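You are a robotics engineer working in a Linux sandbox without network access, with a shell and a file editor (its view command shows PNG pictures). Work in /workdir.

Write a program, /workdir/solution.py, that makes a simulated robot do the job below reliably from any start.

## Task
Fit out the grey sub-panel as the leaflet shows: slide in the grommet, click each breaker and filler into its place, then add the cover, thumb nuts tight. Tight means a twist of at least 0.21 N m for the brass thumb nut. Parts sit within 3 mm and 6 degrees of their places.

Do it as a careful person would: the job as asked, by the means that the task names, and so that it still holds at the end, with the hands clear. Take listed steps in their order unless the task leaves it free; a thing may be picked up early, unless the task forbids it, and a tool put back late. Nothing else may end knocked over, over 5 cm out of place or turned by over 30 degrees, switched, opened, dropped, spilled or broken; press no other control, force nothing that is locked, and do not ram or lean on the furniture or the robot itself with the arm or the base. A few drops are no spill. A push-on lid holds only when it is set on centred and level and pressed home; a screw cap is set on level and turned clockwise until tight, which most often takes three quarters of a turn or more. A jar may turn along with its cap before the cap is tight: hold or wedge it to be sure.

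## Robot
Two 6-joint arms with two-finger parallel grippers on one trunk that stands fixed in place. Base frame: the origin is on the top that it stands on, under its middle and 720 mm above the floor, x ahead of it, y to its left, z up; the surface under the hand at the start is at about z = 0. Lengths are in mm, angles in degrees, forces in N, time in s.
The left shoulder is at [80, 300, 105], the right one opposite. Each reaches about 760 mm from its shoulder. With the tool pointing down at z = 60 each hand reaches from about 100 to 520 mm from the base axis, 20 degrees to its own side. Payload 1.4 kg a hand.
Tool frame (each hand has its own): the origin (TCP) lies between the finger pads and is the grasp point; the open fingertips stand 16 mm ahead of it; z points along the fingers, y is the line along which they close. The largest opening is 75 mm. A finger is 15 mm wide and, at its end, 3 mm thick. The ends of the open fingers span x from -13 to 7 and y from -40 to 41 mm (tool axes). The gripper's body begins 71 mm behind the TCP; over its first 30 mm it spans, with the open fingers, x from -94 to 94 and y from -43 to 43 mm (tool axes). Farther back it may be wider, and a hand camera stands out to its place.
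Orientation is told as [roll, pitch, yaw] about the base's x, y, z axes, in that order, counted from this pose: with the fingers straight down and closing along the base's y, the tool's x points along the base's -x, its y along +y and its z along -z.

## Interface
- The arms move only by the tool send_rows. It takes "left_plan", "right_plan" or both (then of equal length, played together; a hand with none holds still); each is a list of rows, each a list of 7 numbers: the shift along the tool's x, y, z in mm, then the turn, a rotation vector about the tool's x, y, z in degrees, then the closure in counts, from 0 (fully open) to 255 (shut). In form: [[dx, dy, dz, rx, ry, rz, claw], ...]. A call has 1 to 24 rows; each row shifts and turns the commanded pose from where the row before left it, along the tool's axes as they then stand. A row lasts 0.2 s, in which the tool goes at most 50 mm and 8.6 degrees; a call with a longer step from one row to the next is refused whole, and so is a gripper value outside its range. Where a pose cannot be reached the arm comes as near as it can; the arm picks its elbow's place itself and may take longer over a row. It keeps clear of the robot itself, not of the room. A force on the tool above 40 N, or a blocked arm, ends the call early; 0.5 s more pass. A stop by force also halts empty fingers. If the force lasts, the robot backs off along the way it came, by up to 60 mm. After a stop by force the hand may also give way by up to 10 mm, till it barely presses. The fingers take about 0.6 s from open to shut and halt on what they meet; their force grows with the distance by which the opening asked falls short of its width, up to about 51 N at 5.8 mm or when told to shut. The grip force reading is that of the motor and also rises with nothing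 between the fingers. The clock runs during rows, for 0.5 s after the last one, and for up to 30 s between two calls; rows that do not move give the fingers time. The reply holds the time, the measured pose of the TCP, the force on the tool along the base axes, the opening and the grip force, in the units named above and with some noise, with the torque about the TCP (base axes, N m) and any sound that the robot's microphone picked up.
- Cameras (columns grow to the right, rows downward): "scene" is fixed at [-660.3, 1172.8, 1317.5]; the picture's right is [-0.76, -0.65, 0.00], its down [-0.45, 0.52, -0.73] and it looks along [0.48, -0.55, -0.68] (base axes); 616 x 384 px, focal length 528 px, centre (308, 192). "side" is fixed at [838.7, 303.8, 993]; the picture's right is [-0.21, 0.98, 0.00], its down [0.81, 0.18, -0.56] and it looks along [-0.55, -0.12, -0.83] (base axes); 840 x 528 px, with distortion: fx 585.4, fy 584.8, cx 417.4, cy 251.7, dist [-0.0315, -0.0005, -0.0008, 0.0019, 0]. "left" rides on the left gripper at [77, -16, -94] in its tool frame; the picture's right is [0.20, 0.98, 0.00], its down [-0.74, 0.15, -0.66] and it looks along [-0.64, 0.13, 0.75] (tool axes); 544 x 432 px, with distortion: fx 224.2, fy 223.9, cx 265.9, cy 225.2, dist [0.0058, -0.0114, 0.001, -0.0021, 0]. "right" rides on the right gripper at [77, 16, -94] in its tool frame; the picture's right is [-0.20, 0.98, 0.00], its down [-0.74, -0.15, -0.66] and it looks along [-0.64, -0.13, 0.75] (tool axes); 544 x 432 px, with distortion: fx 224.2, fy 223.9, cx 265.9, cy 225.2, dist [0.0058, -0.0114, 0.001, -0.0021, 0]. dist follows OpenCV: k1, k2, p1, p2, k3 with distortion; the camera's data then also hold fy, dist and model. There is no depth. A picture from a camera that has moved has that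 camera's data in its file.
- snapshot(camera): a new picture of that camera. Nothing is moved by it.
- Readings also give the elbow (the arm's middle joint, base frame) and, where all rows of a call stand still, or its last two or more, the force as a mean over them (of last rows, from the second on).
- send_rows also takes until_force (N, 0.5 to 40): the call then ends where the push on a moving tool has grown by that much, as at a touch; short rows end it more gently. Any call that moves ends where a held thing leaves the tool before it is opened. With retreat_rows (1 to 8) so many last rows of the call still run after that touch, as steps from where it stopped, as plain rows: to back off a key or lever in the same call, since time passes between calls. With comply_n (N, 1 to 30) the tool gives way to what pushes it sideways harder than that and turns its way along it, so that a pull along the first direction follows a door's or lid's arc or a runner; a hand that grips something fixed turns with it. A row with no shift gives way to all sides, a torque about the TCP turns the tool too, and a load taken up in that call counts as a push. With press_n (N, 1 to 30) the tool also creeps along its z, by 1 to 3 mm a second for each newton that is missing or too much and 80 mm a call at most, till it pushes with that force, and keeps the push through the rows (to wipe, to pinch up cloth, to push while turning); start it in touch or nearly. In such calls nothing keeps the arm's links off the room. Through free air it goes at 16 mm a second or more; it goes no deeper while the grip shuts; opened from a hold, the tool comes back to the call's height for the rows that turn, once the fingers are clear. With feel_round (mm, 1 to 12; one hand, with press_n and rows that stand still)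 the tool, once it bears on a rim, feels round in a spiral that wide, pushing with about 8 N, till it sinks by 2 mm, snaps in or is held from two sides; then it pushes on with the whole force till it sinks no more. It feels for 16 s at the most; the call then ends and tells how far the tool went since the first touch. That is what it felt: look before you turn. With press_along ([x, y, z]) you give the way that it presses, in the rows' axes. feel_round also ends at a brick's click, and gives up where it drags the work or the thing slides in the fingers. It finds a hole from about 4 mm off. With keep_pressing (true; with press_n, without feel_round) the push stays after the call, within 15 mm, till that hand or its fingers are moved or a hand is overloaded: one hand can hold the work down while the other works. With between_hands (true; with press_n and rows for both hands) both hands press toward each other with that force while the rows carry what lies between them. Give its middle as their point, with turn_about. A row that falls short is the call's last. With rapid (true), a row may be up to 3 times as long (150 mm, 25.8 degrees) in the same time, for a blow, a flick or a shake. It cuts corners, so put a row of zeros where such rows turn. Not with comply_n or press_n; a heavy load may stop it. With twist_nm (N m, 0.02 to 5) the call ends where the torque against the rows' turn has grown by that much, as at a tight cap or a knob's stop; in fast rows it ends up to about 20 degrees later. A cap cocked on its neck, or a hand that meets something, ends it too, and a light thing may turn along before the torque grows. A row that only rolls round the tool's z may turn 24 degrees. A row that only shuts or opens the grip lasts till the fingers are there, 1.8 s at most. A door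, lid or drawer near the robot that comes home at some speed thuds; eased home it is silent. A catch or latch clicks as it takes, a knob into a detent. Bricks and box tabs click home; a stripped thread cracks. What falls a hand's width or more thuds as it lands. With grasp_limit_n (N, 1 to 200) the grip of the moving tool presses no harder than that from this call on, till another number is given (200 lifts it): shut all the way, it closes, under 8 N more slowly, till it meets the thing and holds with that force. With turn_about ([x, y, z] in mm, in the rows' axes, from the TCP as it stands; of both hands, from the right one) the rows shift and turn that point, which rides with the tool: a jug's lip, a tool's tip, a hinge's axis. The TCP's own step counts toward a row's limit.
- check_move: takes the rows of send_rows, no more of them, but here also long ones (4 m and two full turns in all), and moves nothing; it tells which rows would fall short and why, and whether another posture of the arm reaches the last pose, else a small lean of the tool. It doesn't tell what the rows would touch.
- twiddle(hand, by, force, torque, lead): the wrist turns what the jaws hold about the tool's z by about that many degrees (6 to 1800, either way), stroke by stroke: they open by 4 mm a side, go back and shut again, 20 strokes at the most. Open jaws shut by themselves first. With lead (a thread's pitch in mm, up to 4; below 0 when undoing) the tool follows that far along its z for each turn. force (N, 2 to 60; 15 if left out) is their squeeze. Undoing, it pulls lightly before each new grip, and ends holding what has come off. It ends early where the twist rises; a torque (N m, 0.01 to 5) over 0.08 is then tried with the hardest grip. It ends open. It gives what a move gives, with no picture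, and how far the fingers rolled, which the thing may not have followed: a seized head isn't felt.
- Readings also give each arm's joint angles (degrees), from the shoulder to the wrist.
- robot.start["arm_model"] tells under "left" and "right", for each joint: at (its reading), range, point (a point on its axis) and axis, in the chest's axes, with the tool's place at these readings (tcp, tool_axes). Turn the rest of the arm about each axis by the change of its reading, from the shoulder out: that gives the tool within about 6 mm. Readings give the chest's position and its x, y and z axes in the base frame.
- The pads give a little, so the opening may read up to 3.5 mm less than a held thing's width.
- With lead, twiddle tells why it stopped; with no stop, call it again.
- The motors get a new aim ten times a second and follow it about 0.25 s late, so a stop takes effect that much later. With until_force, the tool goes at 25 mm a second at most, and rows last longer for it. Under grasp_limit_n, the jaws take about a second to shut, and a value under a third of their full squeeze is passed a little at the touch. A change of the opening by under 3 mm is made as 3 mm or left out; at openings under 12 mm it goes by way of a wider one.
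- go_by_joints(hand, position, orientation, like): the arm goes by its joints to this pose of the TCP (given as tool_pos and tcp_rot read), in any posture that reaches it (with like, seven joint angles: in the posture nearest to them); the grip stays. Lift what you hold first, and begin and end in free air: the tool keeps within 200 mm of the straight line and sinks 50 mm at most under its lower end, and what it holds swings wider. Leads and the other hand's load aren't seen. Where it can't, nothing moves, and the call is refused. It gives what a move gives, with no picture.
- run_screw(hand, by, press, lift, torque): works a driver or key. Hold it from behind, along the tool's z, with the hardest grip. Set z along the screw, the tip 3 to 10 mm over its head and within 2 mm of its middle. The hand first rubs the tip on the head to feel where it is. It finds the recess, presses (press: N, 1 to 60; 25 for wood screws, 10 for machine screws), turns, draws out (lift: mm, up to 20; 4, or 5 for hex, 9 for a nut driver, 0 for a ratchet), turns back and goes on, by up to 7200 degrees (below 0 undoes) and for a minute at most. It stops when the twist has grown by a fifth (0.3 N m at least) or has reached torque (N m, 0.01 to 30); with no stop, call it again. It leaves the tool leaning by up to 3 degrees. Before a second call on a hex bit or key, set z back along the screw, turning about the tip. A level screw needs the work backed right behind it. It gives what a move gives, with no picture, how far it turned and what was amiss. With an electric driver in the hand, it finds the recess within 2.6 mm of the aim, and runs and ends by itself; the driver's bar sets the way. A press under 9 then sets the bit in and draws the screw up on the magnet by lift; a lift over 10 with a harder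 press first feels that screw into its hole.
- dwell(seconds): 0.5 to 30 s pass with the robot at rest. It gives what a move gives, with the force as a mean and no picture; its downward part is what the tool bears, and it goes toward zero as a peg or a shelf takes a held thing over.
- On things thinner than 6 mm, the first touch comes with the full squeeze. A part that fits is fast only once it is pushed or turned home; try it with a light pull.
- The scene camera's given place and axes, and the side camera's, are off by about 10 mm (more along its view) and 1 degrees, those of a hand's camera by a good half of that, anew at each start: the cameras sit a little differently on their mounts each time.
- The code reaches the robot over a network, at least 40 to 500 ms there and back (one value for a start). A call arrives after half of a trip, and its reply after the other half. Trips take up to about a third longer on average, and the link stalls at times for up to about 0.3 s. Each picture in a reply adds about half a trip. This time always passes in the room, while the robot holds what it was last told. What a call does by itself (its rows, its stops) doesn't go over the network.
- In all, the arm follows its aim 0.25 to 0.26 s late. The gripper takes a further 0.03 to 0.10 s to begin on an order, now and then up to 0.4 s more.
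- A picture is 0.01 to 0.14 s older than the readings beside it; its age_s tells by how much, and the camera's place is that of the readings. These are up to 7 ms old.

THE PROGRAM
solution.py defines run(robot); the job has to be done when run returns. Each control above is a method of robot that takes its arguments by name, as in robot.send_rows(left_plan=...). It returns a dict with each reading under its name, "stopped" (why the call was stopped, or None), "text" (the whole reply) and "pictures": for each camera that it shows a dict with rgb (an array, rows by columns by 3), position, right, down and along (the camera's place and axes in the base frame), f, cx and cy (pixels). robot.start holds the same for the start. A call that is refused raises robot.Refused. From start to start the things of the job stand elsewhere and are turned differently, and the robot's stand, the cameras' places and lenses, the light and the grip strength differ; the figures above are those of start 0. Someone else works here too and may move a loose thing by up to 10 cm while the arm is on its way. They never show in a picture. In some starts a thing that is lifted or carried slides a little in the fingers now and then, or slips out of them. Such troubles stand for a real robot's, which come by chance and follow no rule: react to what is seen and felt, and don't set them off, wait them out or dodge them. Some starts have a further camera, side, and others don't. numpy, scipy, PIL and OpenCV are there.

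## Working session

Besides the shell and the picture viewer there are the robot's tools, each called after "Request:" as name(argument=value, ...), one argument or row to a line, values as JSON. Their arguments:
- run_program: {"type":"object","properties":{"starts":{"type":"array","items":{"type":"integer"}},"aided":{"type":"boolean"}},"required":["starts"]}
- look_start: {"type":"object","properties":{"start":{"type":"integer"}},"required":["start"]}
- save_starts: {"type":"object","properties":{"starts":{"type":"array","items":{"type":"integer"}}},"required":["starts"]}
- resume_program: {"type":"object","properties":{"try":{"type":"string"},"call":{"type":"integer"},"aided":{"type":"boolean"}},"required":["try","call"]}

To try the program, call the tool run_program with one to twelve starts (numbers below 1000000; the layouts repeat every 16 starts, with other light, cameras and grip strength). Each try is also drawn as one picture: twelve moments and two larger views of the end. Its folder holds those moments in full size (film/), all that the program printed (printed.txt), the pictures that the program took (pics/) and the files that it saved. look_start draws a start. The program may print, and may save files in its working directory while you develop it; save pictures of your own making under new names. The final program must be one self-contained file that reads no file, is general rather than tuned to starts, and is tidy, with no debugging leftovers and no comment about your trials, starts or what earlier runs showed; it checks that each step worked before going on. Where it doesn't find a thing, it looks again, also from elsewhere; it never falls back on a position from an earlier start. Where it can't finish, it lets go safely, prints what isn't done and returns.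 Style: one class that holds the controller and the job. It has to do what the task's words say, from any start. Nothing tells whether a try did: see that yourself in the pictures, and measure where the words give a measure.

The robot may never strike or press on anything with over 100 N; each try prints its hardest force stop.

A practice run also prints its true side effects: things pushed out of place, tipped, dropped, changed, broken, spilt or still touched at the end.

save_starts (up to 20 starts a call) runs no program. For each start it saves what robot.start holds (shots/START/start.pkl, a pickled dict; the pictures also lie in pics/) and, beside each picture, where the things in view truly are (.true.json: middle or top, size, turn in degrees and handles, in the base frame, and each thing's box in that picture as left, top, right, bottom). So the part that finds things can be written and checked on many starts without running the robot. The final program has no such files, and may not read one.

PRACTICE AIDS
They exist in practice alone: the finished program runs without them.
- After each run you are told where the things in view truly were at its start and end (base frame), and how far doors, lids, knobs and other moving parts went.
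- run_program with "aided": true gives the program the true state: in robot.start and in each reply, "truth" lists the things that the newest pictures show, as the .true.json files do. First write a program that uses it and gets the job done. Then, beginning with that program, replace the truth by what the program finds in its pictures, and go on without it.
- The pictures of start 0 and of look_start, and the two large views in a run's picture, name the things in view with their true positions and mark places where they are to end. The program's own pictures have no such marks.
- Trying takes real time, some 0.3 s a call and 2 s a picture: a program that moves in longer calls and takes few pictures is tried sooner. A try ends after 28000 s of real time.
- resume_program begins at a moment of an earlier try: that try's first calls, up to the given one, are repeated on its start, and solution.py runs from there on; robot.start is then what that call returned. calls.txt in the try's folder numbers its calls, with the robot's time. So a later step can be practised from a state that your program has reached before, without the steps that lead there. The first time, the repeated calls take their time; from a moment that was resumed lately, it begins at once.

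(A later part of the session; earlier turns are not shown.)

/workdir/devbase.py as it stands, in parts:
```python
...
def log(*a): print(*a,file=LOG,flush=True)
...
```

Request:
run_program(
  starts=[0,1,5,10],
  aided=true,
)

```text
start 0: the program ran to its end; ended at 691 s after 385 calls; force stops 0; side effects: none; picture: runs/016_start0/film.png
truly, at the start (base frame, mm): black cable grommet middle [161.0, 609.0, 17.0], turned 90.0 degrees; grey panel cover middle [289.0, 421.0, 13.0], turned 7.0 degrees; green double breaker middle [449.0, 169.0, 25.0], turned -121.0 degrees; yellow single breaker middle [396.0, -35.0, 12.0], turned 110.0 degrees; blue single breaker middle [514.0, -158.0, 12.0], turned 167.0 degrees; yellow single breaker middle [127.0, -11.0, 12.0], turned 150.0 degrees; white blank filler middle [133.0, -126.0, 12.0], turned 40.0 degrees; blue single breaker middle [400.0, -186.0, 12.0], turned 41.0 degrees; white blank filler middle [286.0, -271.0, 12.0], turned -174.0 degrees; yellow single breaker middle [276.0, -114.0, 12.0], turned 156.0 degrees; blue single breaker middle [115.0, 126.0, 12.0], turned 104.0 degrees; red double breaker middle [234.0, -368.0, 25.0], turned 114.0 degrees; brass thumb nut middle [536.0, 489.0, 9.0], turned -58.0 degrees; brass thumb nut middle [509.0, 405.0, 9.0], turned -110.0 degrees; leaflet middle [609.0, 141.0, 133.0], turned -91.0 degrees
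truly, at the end (base frame, mm): black cable grommet middle [188.0, 140.0, 39.0], turned -90.0 degrees; grey panel cover middle [289.0, 421.0, 13.0], turned 7.0 degrees; green double breaker middle [339.0, 191.0, 45.0], turned 90.0 degrees; yellow single breaker middle [339.0, 102.0, 46.0], turned -90.0 degrees; blue single breaker middle [339.0, 127.0, 45.0], turned 90.0 degrees; yellow single breaker middle [127.0, -11.0, 12.0], turned 150.0 degrees; white blank filler middle [146.0, -111.0, 12.0], turned -178.0 degrees; blue single breaker middle [400.0, -186.0, 12.0], turned 41.0 degrees; white blank filler middle [286.0, -271.0, 12.0], turned -174.0 degrees; yellow single breaker middle [339.0, 153.0, 46.0], turned -90.0 degrees; blue single breaker middle [115.0, 126.0, 12.0], turned 104.0 degrees; red double breaker middle [234.0, -368.0, 25.0], turned 114.0 degrees; brass thumb nut middle [536.0, 489.0, 9.0], turned -58.0 degrees; brass thumb nut middle [509.0, 405.0, 9.0], turned -110.0 degrees
349 the white is not where it was; 355 the white is not where it was; 361 the white is not where it was; 381 no clear way for the right arm; 384 the white is not where it was; 385 tidy: the right arm cannot reach; 385 tidy: the right arm cannot reach; 385 tidy: the right arm cannot reach; 385 tidy: the right arm cannot reach; 385 tidy: the right arm cannot reach; 385 tidy: the right arm cannot reach; 385 tidy: the right arm cannot reach; 385 tidy: the right arm cannot reach; 385 tidy: the right arm cannot reach; 385 tidy: the right arm cannot reach; FAILED done 5 calls 385 cpu 85

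start 1: the program ran to its end; ended at 2336 s after 1544 calls; force stops 3, the hardest at 48 N; side effects: sp white1 is still touched; picture: runs/016_start1/film.png
truly, at the start (base frame, mm): black cable grommet middle [187.0, -5.0, 17.0], turned 16.0 degrees; grey panel cover middle [364.0, 133.0, 13.0], turned 0.0 degrees; green double breaker middle [109.0, -474.0, 25.0], turned -87.0 degrees; yellow single breaker middle [180.0, -615.0, 12.0], turned -44.0 degrees; blue single breaker middle [530.0, -519.0, 12.0], turned -75.0 degrees; yellow single breaker middle [463.0, -88.0, 12.0], turned -42.0 degrees; white blank filler middle [389.0, -442.0, 12.0], turned 29.0 degrees; blue single breaker middle [288.0, -458.0, 12.0], turned 59.0 degrees; white blank filler middle [457.0, -632.0, 12.0], turned -178.0 degrees; yellow single breaker middle [186.0, -356.0, 12.0], turned 137.0 degrees; blue single breaker middle [386.0, -352.0, 12.0], turned -81.0 degrees; red double breaker middle [480.0, -357.0, 25.0], turned 85.0 degrees; brass thumb nut middle [369.0, -17.0, 9.0], turned 24.0 degrees; brass thumb nut middle [189.0, 302.0, 9.0], turned -76.0 degrees
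truly, at the end (base frame, mm): black cable grommet middle [189.0, -161.0, 39.0], turned -90.0 degrees; grey panel cover middle [364.0, 133.0, 13.0], turned 0.0 degrees; green double breaker middle [339.0, -109.0, 45.0], turned -91.0 degrees; yellow single breaker middle [340.0, -147.0, 45.0], turned 90.0 degrees; blue single breaker middle [530.0, -519.0, 12.0], turned -75.0 degrees; yellow single breaker middle [463.0, -88.0, 12.0], turned -42.0 degrees; white blank filler middle [340.0, -223.0, 42.0], turned 90.0 degrees; blue single breaker middle [340.0, -173.0, 45.0], turned 90.0 degrees; white blank filler middle [249.0, -121.0, 43.0], turned -89.0 degrees; yellow single breaker middle [340.0, -198.0, 45.0], turned 90.0 degrees; blue single breaker middle [250.0, -94.0, 45.0], turned -90.0 degrees; red double breaker middle [480.0, -357.0, 25.0], turned 85.0 degrees; brass thumb nut middle [369.0, -17.0, 9.0], turned 24.0 degrees; brass thumb nut middle [189.0, 302.0, 9.0], turned -76.0 degrees; leaflet middle [619.0, -160.0, 133.0], turned -90.0 degrees
197 the green lies badly in the fingers; 298 the right hand has met something; 358 the fingers do not hold the yellow as they should; 371 the fingers do not hold the yellow as they should; 500 the fingers do not hold the blue as they should; 575 the fingers do not hold the white as they should; 662 the white does not go in; 735 the white does not go in; 810 the white does not go in; 879 the white does not go in; 957 the white does not go in; 1033 the white does not go in; 1102 the white does not go in; 1172 the white does not go in; 1246 the white does not go in; 1318 the white does not go in; 1394 the white does not go in; 1468 the white does not go in; 1544 the white does not go in; FAILED done 7 calls 1544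 cpu 200

start 5: the program ran to its end; ended at 1015 s after 628 calls; force stops 2, the hardest at 40 N; side effects: none; picture: runs/016_start5/film.png
truly, at the start (base frame, mm): black cable grommet middle [299.0, 269.0, 17.0], turned -88.0 degrees; grey panel cover middle [327.0, 62.0, 13.0], turned 2.0 degrees; green double breaker middle [337.0, -738.0, 25.0], turned 72.0 degrees; yellow single breaker middle [388.0, -548.0, 12.0], turned -89.0 degrees; blue single breaker middle [42.0, -512.0, 12.0], turned -136.0 degrees; yellow single breaker middle [218.0, -535.0, 12.0], turned -130.0 degrees; white blank filler middle [393.0, -432.0, 12.0], turned 103.0 degrees; blue single breaker middle [200.0, -768.0, 12.0], turned 130.0 degrees; white blank filler middle [194.0, -631.0, 12.0], turned -95.0 degrees; yellow single breaker middle [327.0, -645.0, 12.0], turned 150.0 degrees; blue single breaker middle [168.0, -404.0, 12.0], turned 5.0 degrees; red double breaker middle [517.0, -550.0, 25.0], turned -38.0 degrees; brass thumb nut middle [104.0, -76.0, 9.0], turned -25.0 degrees; brass thumb nut middle [463.0, 238.0, 9.0], turned -66.0 degrees; leaflet middle [620.0, -271.0, 133.0], turned -89.0 degrees
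truly, at the end (base frame, mm): black cable grommet middle [188.0, -260.0, 39.0], turned 90.0 degrees; grey panel cover middle [295.0, -260.0, 69.0], turned 90.0 degrees; green double breaker middle [340.0, -209.0, 45.0], turned -90.0 degrees; yellow single breaker middle [250.0, -246.0, 45.0], turned 90.0 degrees; blue single breaker middle [339.0, -272.0, 45.0], turned 90.0 degrees; yellow single breaker middle [340.0, -247.0, 45.0], turned 90.0 degrees; white blank filler middle [250.0, -221.0, 42.0], turned 90.0 degrees; blue single breaker middle [250.0, -196.0, 45.0], turned -89.0 degrees; white blank filler middle [339.0, -323.0, 42.0], turned 90.0 degrees; yellow single breaker middle [339.0, -297.0, 45.0], turned -90.0 degrees; blue single breaker middle [250.0, -272.0, 45.0], turned 91.0 degrees; red double breaker middle [250.0, -311.0, 45.0], turned 90.0 degrees; brass thumb nut middle [104.0, -76.0, 9.0], turned -25.0 degrees; brass thumb nut middle [463.0, 238.0, 9.0], turned -66.0 degrees; leaflet middle [620.0, -271.0, 133.0], turned -89.0 degrees
337 the blue is not where it was; FAILED done 12 calls 628 cpu 100

start 10: the program ran to its end; ended at 5082 s after 2421 calls; force stops 12, the hardest at 53 N; side effects: sp white2 is still touched; picture: runs/016_start10/film.png
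truly, at the start (base frame, mm): black cable grommet middle [111.0, 674.0, 17.0], turned -161.0 degrees; grey panel cover middle [317.0, 635.0, 13.0], turned 167.0 degrees; green double breaker middle [360.0, 105.0, 25.0], turned 168.0 degrees; yellow single breaker middle [353.0, -38.0, 12.0], turned 11.0 degrees; blue single breaker middle [516.0, 51.0, 12.0], turned -166.0 degrees; yellow single breaker middle [271.0, 127.0, 12.0], turned -105.0 degrees; white blank filler middle [456.0, 222.0, 12.0], turned -44.0 degrees; blue single breaker middle [155.0, -17.0, 12.0], turned -30.0 degrees; white blank filler middle [287.0, -131.0, 12.0], turned 5.0 degrees; yellow single breaker middle [468.0, -47.0, 12.0], turned -123.0 degrees; blue single breaker middle [462.0, 355.0, 12.0], turned -157.0 degrees; red double breaker middle [108.0, 144.0, 25.0], turned -127.0 degrees; brass thumb nut middle [270.0, 821.0, 9.0], turned -59.0 degrees; brass thumb nut middle [99.0, 556.0, 9.0], turned 116.0 degrees; leaflet middle [619.0, 340.0, 133.0], turned -90.0 degrees; handle dome middle [330.0, -605.0, 16.0], turned -90.0 degrees
truly, at the end (base frame, mm): black cable grommet middle [188.0, 339.0, 39.0], turned -90.0 degrees; grey panel cover middle [317.0, 635.0, 13.0], turned 167.0 degrees; green double breaker middle [340.0, 391.0, 45.0], turned -90.0 degrees; yellow single breaker middle [339.0, 302.0, 45.0], turned -90.0 degrees; blue single breaker middle [339.0, 328.0, 46.0], turned -90.0 degrees; yellow single breaker middle [277.0, 361.0, 34.0], turned 33.0 degrees; white blank filler middle [236.0, 373.0, 74.0], turned -89.0 degrees; blue single breaker middle [249.0, 404.0, 46.0], turned 91.0 degrees; white blank filler middle [340.0, 277.0, 42.0], turned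 90.0 degrees; yellow single breaker middle [339.0, 353.0, 45.0], turned 90.0 degrees; blue single breaker middle [462.0, 355.0, 12.0], turned -157.0 degrees; red double breaker middle [108.0, 144.0, 25.0], turned -127.0 degrees; brass thumb nut middle [270.0, 821.0, 9.0], turned -59.0 degrees; brass thumb nut middle [99.0, 555.0, 9.0], turned 115.0 degrees; handle dome middle [245.0, -605.0, 16.0], turned -90.0 degrees; handle dome middle [330.0, -605.0, 16.0], turned -90.0 degrees
217 the yellow has slipped out of the fingers; 1370 the left hand has met something; 1458 the left hand has met something; 1544 the left hand has met something; 1631 the left hand has met something; 1722 the left hand has met something; 1811 the left hand has met something; 1816 tidy: the white has slipped out of the fingers; 1974 the left hand has met something; 2064 the left hand has met something; 2153 the left hand has met something; 2240 the left hand has met something; 2332 the left hand has met something; 2421 the left hand has met something; FAILED done 7 calls 2421 cpu 862
```

```bash
cd /workdir; cat > lg.py <<'E'
import sys,re
run,a,b=sys.argv[1],int(sys.argv[2]),int(sys.argv[3]);n=0
for l in open(f'runs/{run}/log.txt'):
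    m=re.match(r'\s*(#|CK )(\d+)',l)
    if m: n=int(m.group(2))
    if a<=n<=b:
        l=l.rstrip().replace('; the commanded pose is now the measured one','').replace("'until_force'",'uf').replace("'press_n'",'pn')
        if len(sys.argv)<5: l=re.sub(r' M\[[^\]]*\]','',l)
        l=re.sub(r' +',' ',l)
        print(l[:230],end='' if l.startswith(' #') and 'look' not in l else '\n') if l.startswith((' miss',' ==')) else print('\n'+l[:230],end='')
E
sed -i 's/^        print(l\[:230\],end=.*$/        print((" " if l.startswith((" miss"," ==")) else "\\n")+l[:230],end="")/' lg.py
python3 lg.py 016_start0 335 385; echo; tail -22 runs/016_start5/log.txt | cut -c1-200
```

```text
 #335 l 2 t600 F[1.5, -2.1, -0.4] w57.4  miss [ 0. -0.1 -1.5 0.2 -0.2 -0. ]
 #336 l 2 t602 F[0.9, -0.6, -0.9] w57.4  miss [ 0.4 1. -1. 0.1 -0. 0.1]
 #337 l 2 t602 F[-0.2, 0.0, -1.6] w57.4  miss [-0.1 0.5 -1. 0.1 -0. -0. ]
 #338 l 2 t604 F[-0.6, -0.3, -3.0] w57.4  miss [-0.1 0.4 0.4 0.2 0.1 -0. ]  == settle [-0.1 0.5 11.4 0.2 0.1 -0. ]
 #339 l 6 {pn: 4} t605 F[0.3, -1.1, 2.6] w57.4  == press [ 0.6 -0.3 5. -0.4 -0.3 0.1]
 #340 l 6 {pn: 12} t607 F[1.8, -2.9, 8.1] w57.4  == press [ 0.4 -0.5 3. -0.5 -0.4 0.1]
 #341 l 6 {pn: 30} t609 F[1.7, -3.2, 21.8] w57.4 heard: snap  == press [ 0.7 -0.6 -1.6 -1.1 -1.7 -0.1]
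 #342 l 4 {pn: 2} t610 F[-3.9, 1.0, 7.8] w57.4  == press [ 0.5 -0.8 -0.5 -1.1 -1.7 -0. ]
 #343 l 3 t612 F[-1.0, -0.3, 3.9] w68.2
 #344 l 7 t614 F[-0.1, -0.7, -0.7] w68.4  miss [ -0.2 1.3 -10. 0.6 0.8 0. ]
 #345 look l PLACED yellow ('0.83', array([-0. , 1. , 1.3, -0.9, -1.6, -0.3])) match 0.86
CK 345 advance 5 white missing [] t614 cpu 68
TAKE white22 right tilt 48 w 58 at [ 152. -110. 12. 90. -0. -51.] -> [ 121. -119. 0. 0. 0. -112.] last False cost 21
 #346 l 24 t621 F[1.9, 1.2, 1.5] w75.0
 #347 l 4 t623 F[0.5, -0.5, -0.5] w75.0
 #348 r 23 t628 F[0.8, 0.5, 1.4] w75.0
 #349 look r pan1:0.76/1.5 whi22:0.74/1.0! yel3:0.90/0.6 whi62:0.92/1.6 blu21:0.81/0.3 whi82:0.21/6.8!
ERR the white is not where it was
CK 349 tidy t628 cpu 70
 #350 r 3 {uf: 25} t631 F[-0.1, 0.1, -0.4] w75.0  miss [ 0.9 -2.4 -1.5 -0.7 -0.1 0.2]
 #351 r 3 {uf: 25} t633 F[1.2, 0.4, 0.0] w75.0  miss [-0.6 -0.2 -1. 0.1 -0. 0.1]
CK 351 advance 5 white missing ['white'] t633 cpu 70
 #352 r 7 t635 F[-0.2, -0.6, -0.8] w75.0
 #353 look r pan1:0.79/1.1 whi22:0.83/0.9 yel3:0.94/0.3 whi62:0.98/0.2 blu21:0.97/0.4
TAKE white22 right tilt 48 w 58 at [ 152. -110. 12. 90. -0. -51.] -> [ 194. -64. 0. 0. 0. -127.] last False cost 25
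 #354 r 6 t639 F[0.4, 0.3, 1.8] w75.0
 #355 look r pan1:0.76/1.1 whi22:0.75/1.0! yel3:0.93/0.7 whi62:0.99/1.5 blu21:0.83/0.3 whi83:0.25/5.1!
ERR the white is not where it was
CK 355 tidy t639 cpu 74
 #356 r 3 {uf: 25} t642 F[0.5, 0.0, -0.9] w75.0  miss [ 0.2 -1.7 -1.6 -0.1 -0.2 0.1]
 #357 r 3 {uf: 25} t644 F[1.5, 0.7, 0.6] w75.0  miss [ 0.2 0.8 -0.4 -0.1 -0.2 0.1]
CK 357 advance 5 white missing ['white'] t644 cpu 74
 #358 r 9 t646 F[-0.7, 0.3, -1.0] w75.0
 #359 look r pan1:0.67/0.7 whi22:0.87/0.4 yel3:0.93/0.3 whi62:0.96/0.8 lea6:0.95/1.8
TAKE white22 right tilt 48 w 58 at [ 152. -110. 12. 90. -0. -51.] -> [ 174. -87. 0. 0. 0. -131.] last False cost 29
 #360 r 9 t651 F[0.7, 0.9, 1.0] w75.0
 #361 look r pan1:0.74/0.4 whi22:0.71/0.7! yel3:0.90/0.4 whi62:0.98/1.2 blu21:0.85/0.4 whi84:0.22/4.0!
ERR the white is not where it was
CK 361 tidy t651 cpu 77
 #362 r 3 {uf: 25} t653 F[0.5, -0.2, -1.0] w75.0  miss [-0.5 -0.4 -2. -0.4 -0.1 0.3]
 #363 r 3 {uf: 25} t655 F[-1.0, 0.6, 0.6] w75.0  miss [ 1.3 -1.2 1.2 -0. -0.1 -0.1]
CK 363 advance 5 white missing ['white'] t655 cpu 77
 #364 r 7 t658 F[0.2, -1.4, -0.7] w75.0
 #365 look r pan1:0.75/1.3 whi22:0.86/0.8 yel3:0.84/0.3 blu21:0.96/0.5 whi62:0.97/0.5
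TAKE white22 right tilt 90 w 58 at [ 152. -110. 12. 90. -0. -51.] -> [ 171. -112. 12. 90. 0. -88.] last False cost 28
 #366 r 4 t661 F[-0.7, -1.3, -0.7] w75.0
 #367 look r whi22:0.98/0.5 whi62:0.99/0.8 blu21:0.94/0.9
 #368 r 2 t663 F[-0.8, 0.5, -0.1] w75.0  miss [ 0.7 0.6 0.7 0.1 -0.1 -0. ]
 #369 r 5 {uf: 20} t665 F[-1.0, -1.7, -0.1] w75.0  miss [ 0.1 -0.3 -0.8 -0.3 0.1 -0. ]
 #370 look r whi22:0.98/1.1
 #371 r 2 t666 F[-0.6, 0.5, 0.8] w75.0  miss [-0.1 0.4 -0.4 -0.3 0.2 0.2]
 #372 r 3 t667 F[0.4, 0.4, -0.1] w57.1
 #373 r 5 t669 F[0.7, 0.8, -0.7] w57.1  miss [-0.7 0.2 -2.7 -0.1 0.1 -0.1]
 #374 r 7 t671 F[0.1, -0.4, -0.6] w57.1
 #375 look r pan1:0.75/0.5 yel3:0.88/0.2 blu64:0.43/0.6! red63:0.80/0.9 LOAD True 0.78>0.95 [ 0. 0. -0.]
 #376 r 5 {uf: 15} t674 F[0.3, -0.3, 0.7] w57.1  miss [ 0.8 -0. 2. 0.5 -0.2 -0.1]
 #377 r 2 t674 F[-0.4, -0.4, 0.4] w57.1  miss [ 0.1 0.3 -0.6 -0.1 0.1 -0.1]
 #378 r 4 {pn: 3} t676 F[0.2, 0.2, 4.4] w57.1
 #379 r 3 t677 F[0.6, 0.2, 0.3] w75.0
 #380 r 7 t679 F[-0.6, -0.4, -0.9] w75.0  miss [ 0.6 -0.1 -3. -0.4 0.3 0. ]
 #381 look r pan1:0.79/0.6 whi85:0.94/1.0 yel3:0.90/0.2 blu64:0.68/0.9 red63:0.80/0.6
CK 381 advance 5 white missing [] t679 cpu 80
TAKE white85 right tilt 45 w 58 at [ 172. -112. 12. 90. -0. -89.] -> [184. -87. 0. 0. 0. 108.] last False cost 20
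ERR no clear way for the right arm
CK 381 tidy t679 cpu 83
 #382 r 3 {uf: 25} t684 F[0.4, -0.5, 0.6] w75.0  miss [ 0.1 0.2 0.5 -0. 0. 0.1]
CK 382 advance 5 white missing [] t684 cpu 83
TAKE white85 right tilt 45 w 58 at [ 172. -112. 12. 90. -0. -89.] -> [ 139. -104. 0. 0. 0. -161.] last False cost 20
 #383 r 9 t688 F[-0.4, 0.1, 0.7] w75.0
 #384 look r pan1:0.70/2.3 yel3:0.80/1.0 whi85:0.69/0.8! whi62:0.84/1.1 red63:0.86/0.9
ERR the white is not where it was
CK 384 tidy t688 cpu 85
 #385 r 3 {uf: 25} t690 F[0.8, -0.7, 0.3] w75.0  miss [ 1.5 -0.6 -1.2 0.1 -0.6 0.1]
ERR the right arm cannot reach
CK 385 tidy t690 cpu 85
ERR the right arm cannot reach
CK 385 tidy t690 cpu 85
ERR the right arm cannot reach
CK 385 tidy t690 cpu 85
ERR the right arm cannot reach
CK 385 tidy t690 cpu 85
ERR the right arm cannot reach
CK 385 tidy t690 cpu 85
ERR the right arm cannot reach
CK 385 tidy t690 cpu 85
ERR the right arm cannot reach
CK 385 tidy t690 cpu 85
ERR the right arm cannot reach
CK 385 tidy t690 cpu 85
ERR the right arm cannot reach
CK 385 tidy t690 cpu 85
ERR the right arm cannot reach
Traceback (most recent call last):
 File "solution.py", line 1804, in run
 if not STATE: J.work()
 ~~~~~~^^
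 File "solution.py", line 1715, in work
 self.fill(place)
 ~~~~~~~~~^^^^^^^
 File "solution.py", line 1708, in fill
 raise trouble or RuntimeError(f"the {place.kind} does not get to its place")
 File "solution.py", line 1701, in fill
 self.tidy_hands()
 ~~~~~~~~~~~~~~~^^
 File "solution.py", line 1780, in tidy_hands
 try: return super().tidy_hands()
 ~~~~~~~~~~~~~~~~~~^^
 File "solution.py", line 1690, in tidy_hands
 self.withdraw(arm)
 ~~~~~~~~~~~~~^^^^^
 File "solution.py", line 1534, in withdraw
 self.glide(arm, shift(z=25) @ self.tool(arm) if arm.load else self.tool(arm) @ shift(z=-25), until_force=25)
 ~~~~~~~~~~^^^^^^^^^^^^^^^^^^^^^^^^^^^^^^^^^^^^^^^^^^^^^^^^^^^^^^^^^^^^^^^^^^^^^^^^^^^^^^^^^^^^^^^^^^^^^^^^^^
 File "solution.py", line 1773, in glide
 r=super().glide(arm,tool,*a,**k);log(' miss',twist_between(tool,s.tool(arm)).round(1));return r
 File "solution.py", line 1127, in glide
 raise RuntimeError(f"the {arm.name} arm cannot reach")
RuntimeError: the right arm cannot reach

    if not STATE: J.work()
                  ~~~~~~^^
  File "solution.py", line 1715, in work
    self.fill(place)
    ~~~~~~~~~^^^^^^^
  File "solution.py", line 1703, in fill
    self.advance(place)
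    ~~~~~~~~~~~~^^^^^^^
  File "solution.py", line 1776, in advance
    try: return super().advance(place)
                ~~~~~~~~~~~~~~~^^^^^^^
  File "solution.py", line 1679, in advance
    moves = [move for thing in things if (move := self.plan(thing, place))]
                                                  ~~~~~~~~~^^^^^^^^^^^^^^
  File "solution.py", line 1204, in plan
    poses = np.concatenate([[thing.pose, *self.goals(place)] if place else [thing.pose], self.spots(thing, 700)])
                                                                                         ~~~~~~~~~~^^^^^^^^^^^^
  File "solution.py", line 1192, in spots
    tumbles = [UPRIGHT] + [ON_SIDE] * (thing.kind in POLES or thing.kind == "nut" and thing.pose[Z, Z] < -0.5)
                          ~~~~~~~~~~^~~~~~~~~~~~~~~~~~~~~~~~~~~~~~~~~~~~~~~~~~~~~~~~~~~~~~~~~~~~~~~~~~~~~~~~~~
TypeError: can't multiply sequence by non-int of type 'numpy.bool'
```

```bash
cd /workdir; ls; wc -l src/*; cat build.py; cat x4.py; cat devbase.py; cat lg.py
```

```text
bases.pkl
build.py
cal0.pkl
cal1.pkl
cal10.pkl
cal11.pkl
cal12.pkl
cal2.pkl
cal5.pkl
cal6.pkl
cal9.pkl
colours.pkl
dat.py
dev.py
devbase.py
ed.py
gather.py
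lg.py
meas.pkl
mos.py
o1.txt
o2.txt
old
ovs.py
pics
pix.npy
pix2.npy
runs
shots
solution.py
src
start0
t1.py
t10.py
t11.py
t12.py
t13.py
t14.py
t15.py
t16.py
t17.py
t17b.py
t18.py
t19.py
t2.py
t20.py
t21.py
t22.py
t23.py
t24.py
t25.py
t26.py
t27.py
t28.py
t29.py
t3.py
t30.py
t31.py
t32.py
t33.py
t34.py
t35.py
t36.py
t37.py
t38.py
t39.py
t4.py
t5.py
t6.py
t7.py
t8.py
t9.py
truth.py
v
vw.py
x1.py
x2.py
x3.py
x4.py
zm.py
zz.py
  118 src/a_geom.py
  309 src/b_shapes.py
  224 src/c_sight.py
  161 src/d_filter.py
  210 src/e_look.py
  138 src/f_move.py
  136 src/g_plan.py
  108 src/h_survey.py
  130 src/i_handle.py
  183 src/j_job.py
 1717 total
import sys,glob,pickle,zlib,base64
src=''.join(open(f).read() for f in sorted(glob.glob('src/[a-y]_*.py')))
if len(sys.argv)==1: open('solution.py','w').write(src+open('src/z_run.py').read());sys.exit()
st='STATE=None;CALL=0\n'
if len(sys.argv)>2:
    st='STATE=%r;CALL=%s\n'%(base64.b64encode(zlib.compress(open(f'runs/{sys.argv[2]}/ck/{sys.argv[3]}.pkl','rb').read())).decode(),sys.argv[3])
open('solution.py','w').write(src+open('devbase.py').read()+st+open(sys.argv[1]).read())
def run(robot):
    J=begin(robot,STATE,CALL)
    try:
        if not STATE: J.work()
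        else:
            if any(a.load for a in J.arms) or TIDY: J.tidy_hands()
            for place in PLACES[J.done:]: J.fill(place)
            for arm in J.arms: J.park(arm)
    except Exception: J.flush();log(traceback.format_exc());print('FAILED',end=' ')
    print('done',J.done,'calls',J.robot.n,'cpu %.0f'%time.process_time())
TIDY=False


# ---- development only
import pickle,time,os,base64,zlib,traceback
np.set_printoptions(precision=2,suppress=True,linewidth=200)
LOG=open('log.txt','w')
for d in('ck','lk','ov'): os.makedirs(d,exist_ok=True)
def log(*a): print(*a,file=LOG,flush=True)
class Spy:
    def __init__(s,r,n=0): s.r=r;s.n=n;s.start=r.start;s.last=None;s.truth=None;s.Refused=r.Refused;s.t=0
    def __getattr__(s,name):
        f=getattr(s.r,name)
        def g(**k):
            s.n+=1;rep=f(**k);s.last=rep;s.t=rep.get('time_s',s.t)
            if name!='snapshot':
                h='left' if 'left_plan' in k or k.get('hand')=='left' else 'right';o={a:b for a,b in k.items() if 'plan' not in a and a!='press_along'}
                extra=[l for l in rep['text'].split('\n') if not l.startswith(('left','right','time_s','chest','truth'))]
                log('  #%d %s %s %s t%.0f F%s M%s w%.1f'%(s.n,h[0],len(k.get(h+'_plan',[])),o or '',rep['time_s'],rep[h+'_contact_force'],rep[h+'_moment'],rep[h+'_grip_width']),' '.join(extra)[:300])
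            return rep
        return g
def pose6(T): return np.r_[T[:3,3],Rotation.from_matrix(T[:3,:3]).as_euler('xyz',degrees=True)].round()
SKIP=('robot','view')
class Dev(PanelFitter):
    view=None
    def blob(s): return pickle.dumps({k:v for k,v in s.__dict__.items() if k not in SKIP})
    def checkpoint(s,name):
        open('ck/%d.pkl'%s.robot.n,'wb').write(s.blob());log('CK',s.robot.n,name,'t%.0f cpu %.0f'%(s.robot.t,time.process_time()))
    def fit(s,view,thing,*a,**k):
        f=super().fit(view,thing,*a,**k)
        if f and hasattr(thing,'number'): view.dots[thing.number]=(edge_pixels(view,f.edges,f.pose)[1],f.agrees)
        view.last=f;return f
    def track(s,view,thing):
        p=thing.pose;view.last=None;r=super().track(view,thing);f=view.last
        if r is not None and f: view.notes.append('%s%d:%.2f/%.1f%s'%(thing.kind[:3],thing.number,f.share,norm((f.pose-p)[:3,3]),'' if r else '!'))
        return r
    def flush(s):
        view,s.view=s.view,None
        if not view: return
        im=cv2.resize((255*np.clip(view.rgb[:340,:,::-1],0,1)**.8).astype(np.uint8),None,fx=1.5,fy=1.5,interpolation=cv2.INTER_CUBIC)
        for u,ok in view.dots.values():
            for p,w in zip(u,ok): cv2.circle(im,tuple((((p+.5)*1.5-.5)*16).astype(int).tolist()),12,(0,255,0) if w else (0,0,255),-1,cv2.LINE_AA,4)
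        cv2.putText(im,str(view.n),(2,im.shape[0]-6),0,.8,(0,255,255),2);cv2.imwrite('ov/%d.jpg'%view.n,im)
        log('  #%d look %s'%(view.n,view.arm.name[0]),' '.join(view.notes))
    def send(s,*a,**k): s.flush();return super().send(*a,**k)
    def glance(s,arm):
        s.flush();pre=s.blob();v=s.view=super().glance(arm);v.n=s.robot.n;v.dots={};v.notes=[]
        open('lk/%d.pkl'%v.n,'wb').write(zlib.compress(pickle.dumps((pre,arm.name,v.lens,s.robot.last.get('truth'))),1));return v
    def measure_load(s,view):
        g=view.arm.load.grip;t=view.arm.load;f=PanelFitter.fit(s,view,t,t.pose,t.pose,np.eye(6)*1e-4,3);r=super().measure_load(view);w=twist_between(g,t.grip)
        view.notes.append('LOAD %s %.2f>%.2f %s'%(r,f.share if f else 0,view.last.share if view.last else 0,w[[0,2,4]].round(1)));return r
    def take(s,m):
        s.flush();log('TAKE %s%d %s tilt %d w %d at %s -> %s last %s cost %.0f'%(m.thing.kind,m.thing.number,m.arm.name,m.hold.tilt,m.hold.width,pose6(m.thing.pose),pose6(m.pose),m.last,m.cost));return super().take(m)
    def shove(s,m):
        s.flush();log('SHOVE %s%d %s at %s -> %s room %.1f'%(m.thing.kind,m.thing.number,m.arm.name,pose6(m.thing.pose),pose6(m.pose),m.room));return super().shove(m)
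    def glide(s,arm,tool,*a,**k):
        r=super().glide(arm,tool,*a,**k);log('     miss',twist_between(tool,s.tool(arm)).round(1));return r
    def advance(s,place):
        s.flush();s.checkpoint('advance %d %s missing %s'%(s.done,place.kind,s.missing()))
        try: return super().advance(place)
        except RuntimeError as e: s.flush();log('ERR',e);print(s.robot.n,e,end='; ');raise
    def tidy_hands(s):
        s.flush();s.checkpoint('tidy')
        try: return super().tidy_hands()
        except RuntimeError as e: s.flush();log('ERR',e);print(s.robot.n,'tidy:',e,end='; ');raise
    def screw_down(s,arm,place):
        r=super().screw_down(arm,place);log('SCREWED',r);return r
    def check_place(s,view,thing,pose):
        t=Record(kind=thing.kind,shape=thing.shape,pose=pose,number=0);f=s.fit(view,t,pose,pose,np.diag(np.square([3,3,4,3,3,3])));m,cap=s.colours_of(view,t,pose)
        view.notes.append('PLACED %s %s match %.2f'%(thing.kind,f and ('%.2f'%f.share,twist_between(pose,f.pose).round(1)),m));return super().check_place(view,thing,pose)
def begin(robot,state=None,n=0):
    if state is None: return Dev(Spy(robot))
    J=Dev.__new__(Dev);J.__dict__.update(pickle.loads(zlib.decompress(base64.b64decode(state))));J.robot=Spy(robot,n);return J
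def _wrap(name):
    f=getattr(PanelFitter,name)
    def g(s,arm,*a,**k):
        r=f(s,arm,*a,**k)
        if arm.load and arm.load.kind==PLACES[s.done].kind:
            w=twist_between(s.goal(PLACES[s.done],arm.load),arm.load.pose)
            if abs(w[:2]).max()<20: log('     == '+name,w.round(1))
        return r
    setattr(Dev,name,g)
for _n in('settle','press'): _wrap(_n)
import sys,re
run,a,b=sys.argv[1],int(sys.argv[2]),int(sys.argv[3]);n=0
for l in open(f'runs/{run}/log.txt'):
    m=re.match(r'\s*(#|CK )(\d+)',l)
    if m: n=int(m.group(2))
    if a<=n<=b:
        l=l.rstrip().replace('; the commanded pose is now the measured one','').replace("'until_force'",'uf').replace("'press_n'",'pn')
        if len(sys.argv)<5: l=re.sub(r' M\[[^\]]*\]','',l)
        l=re.sub(r' +',' ',l)
        print((" " if l.startswith((" miss"," ==")) else "\n")+l[:230],end="")
```

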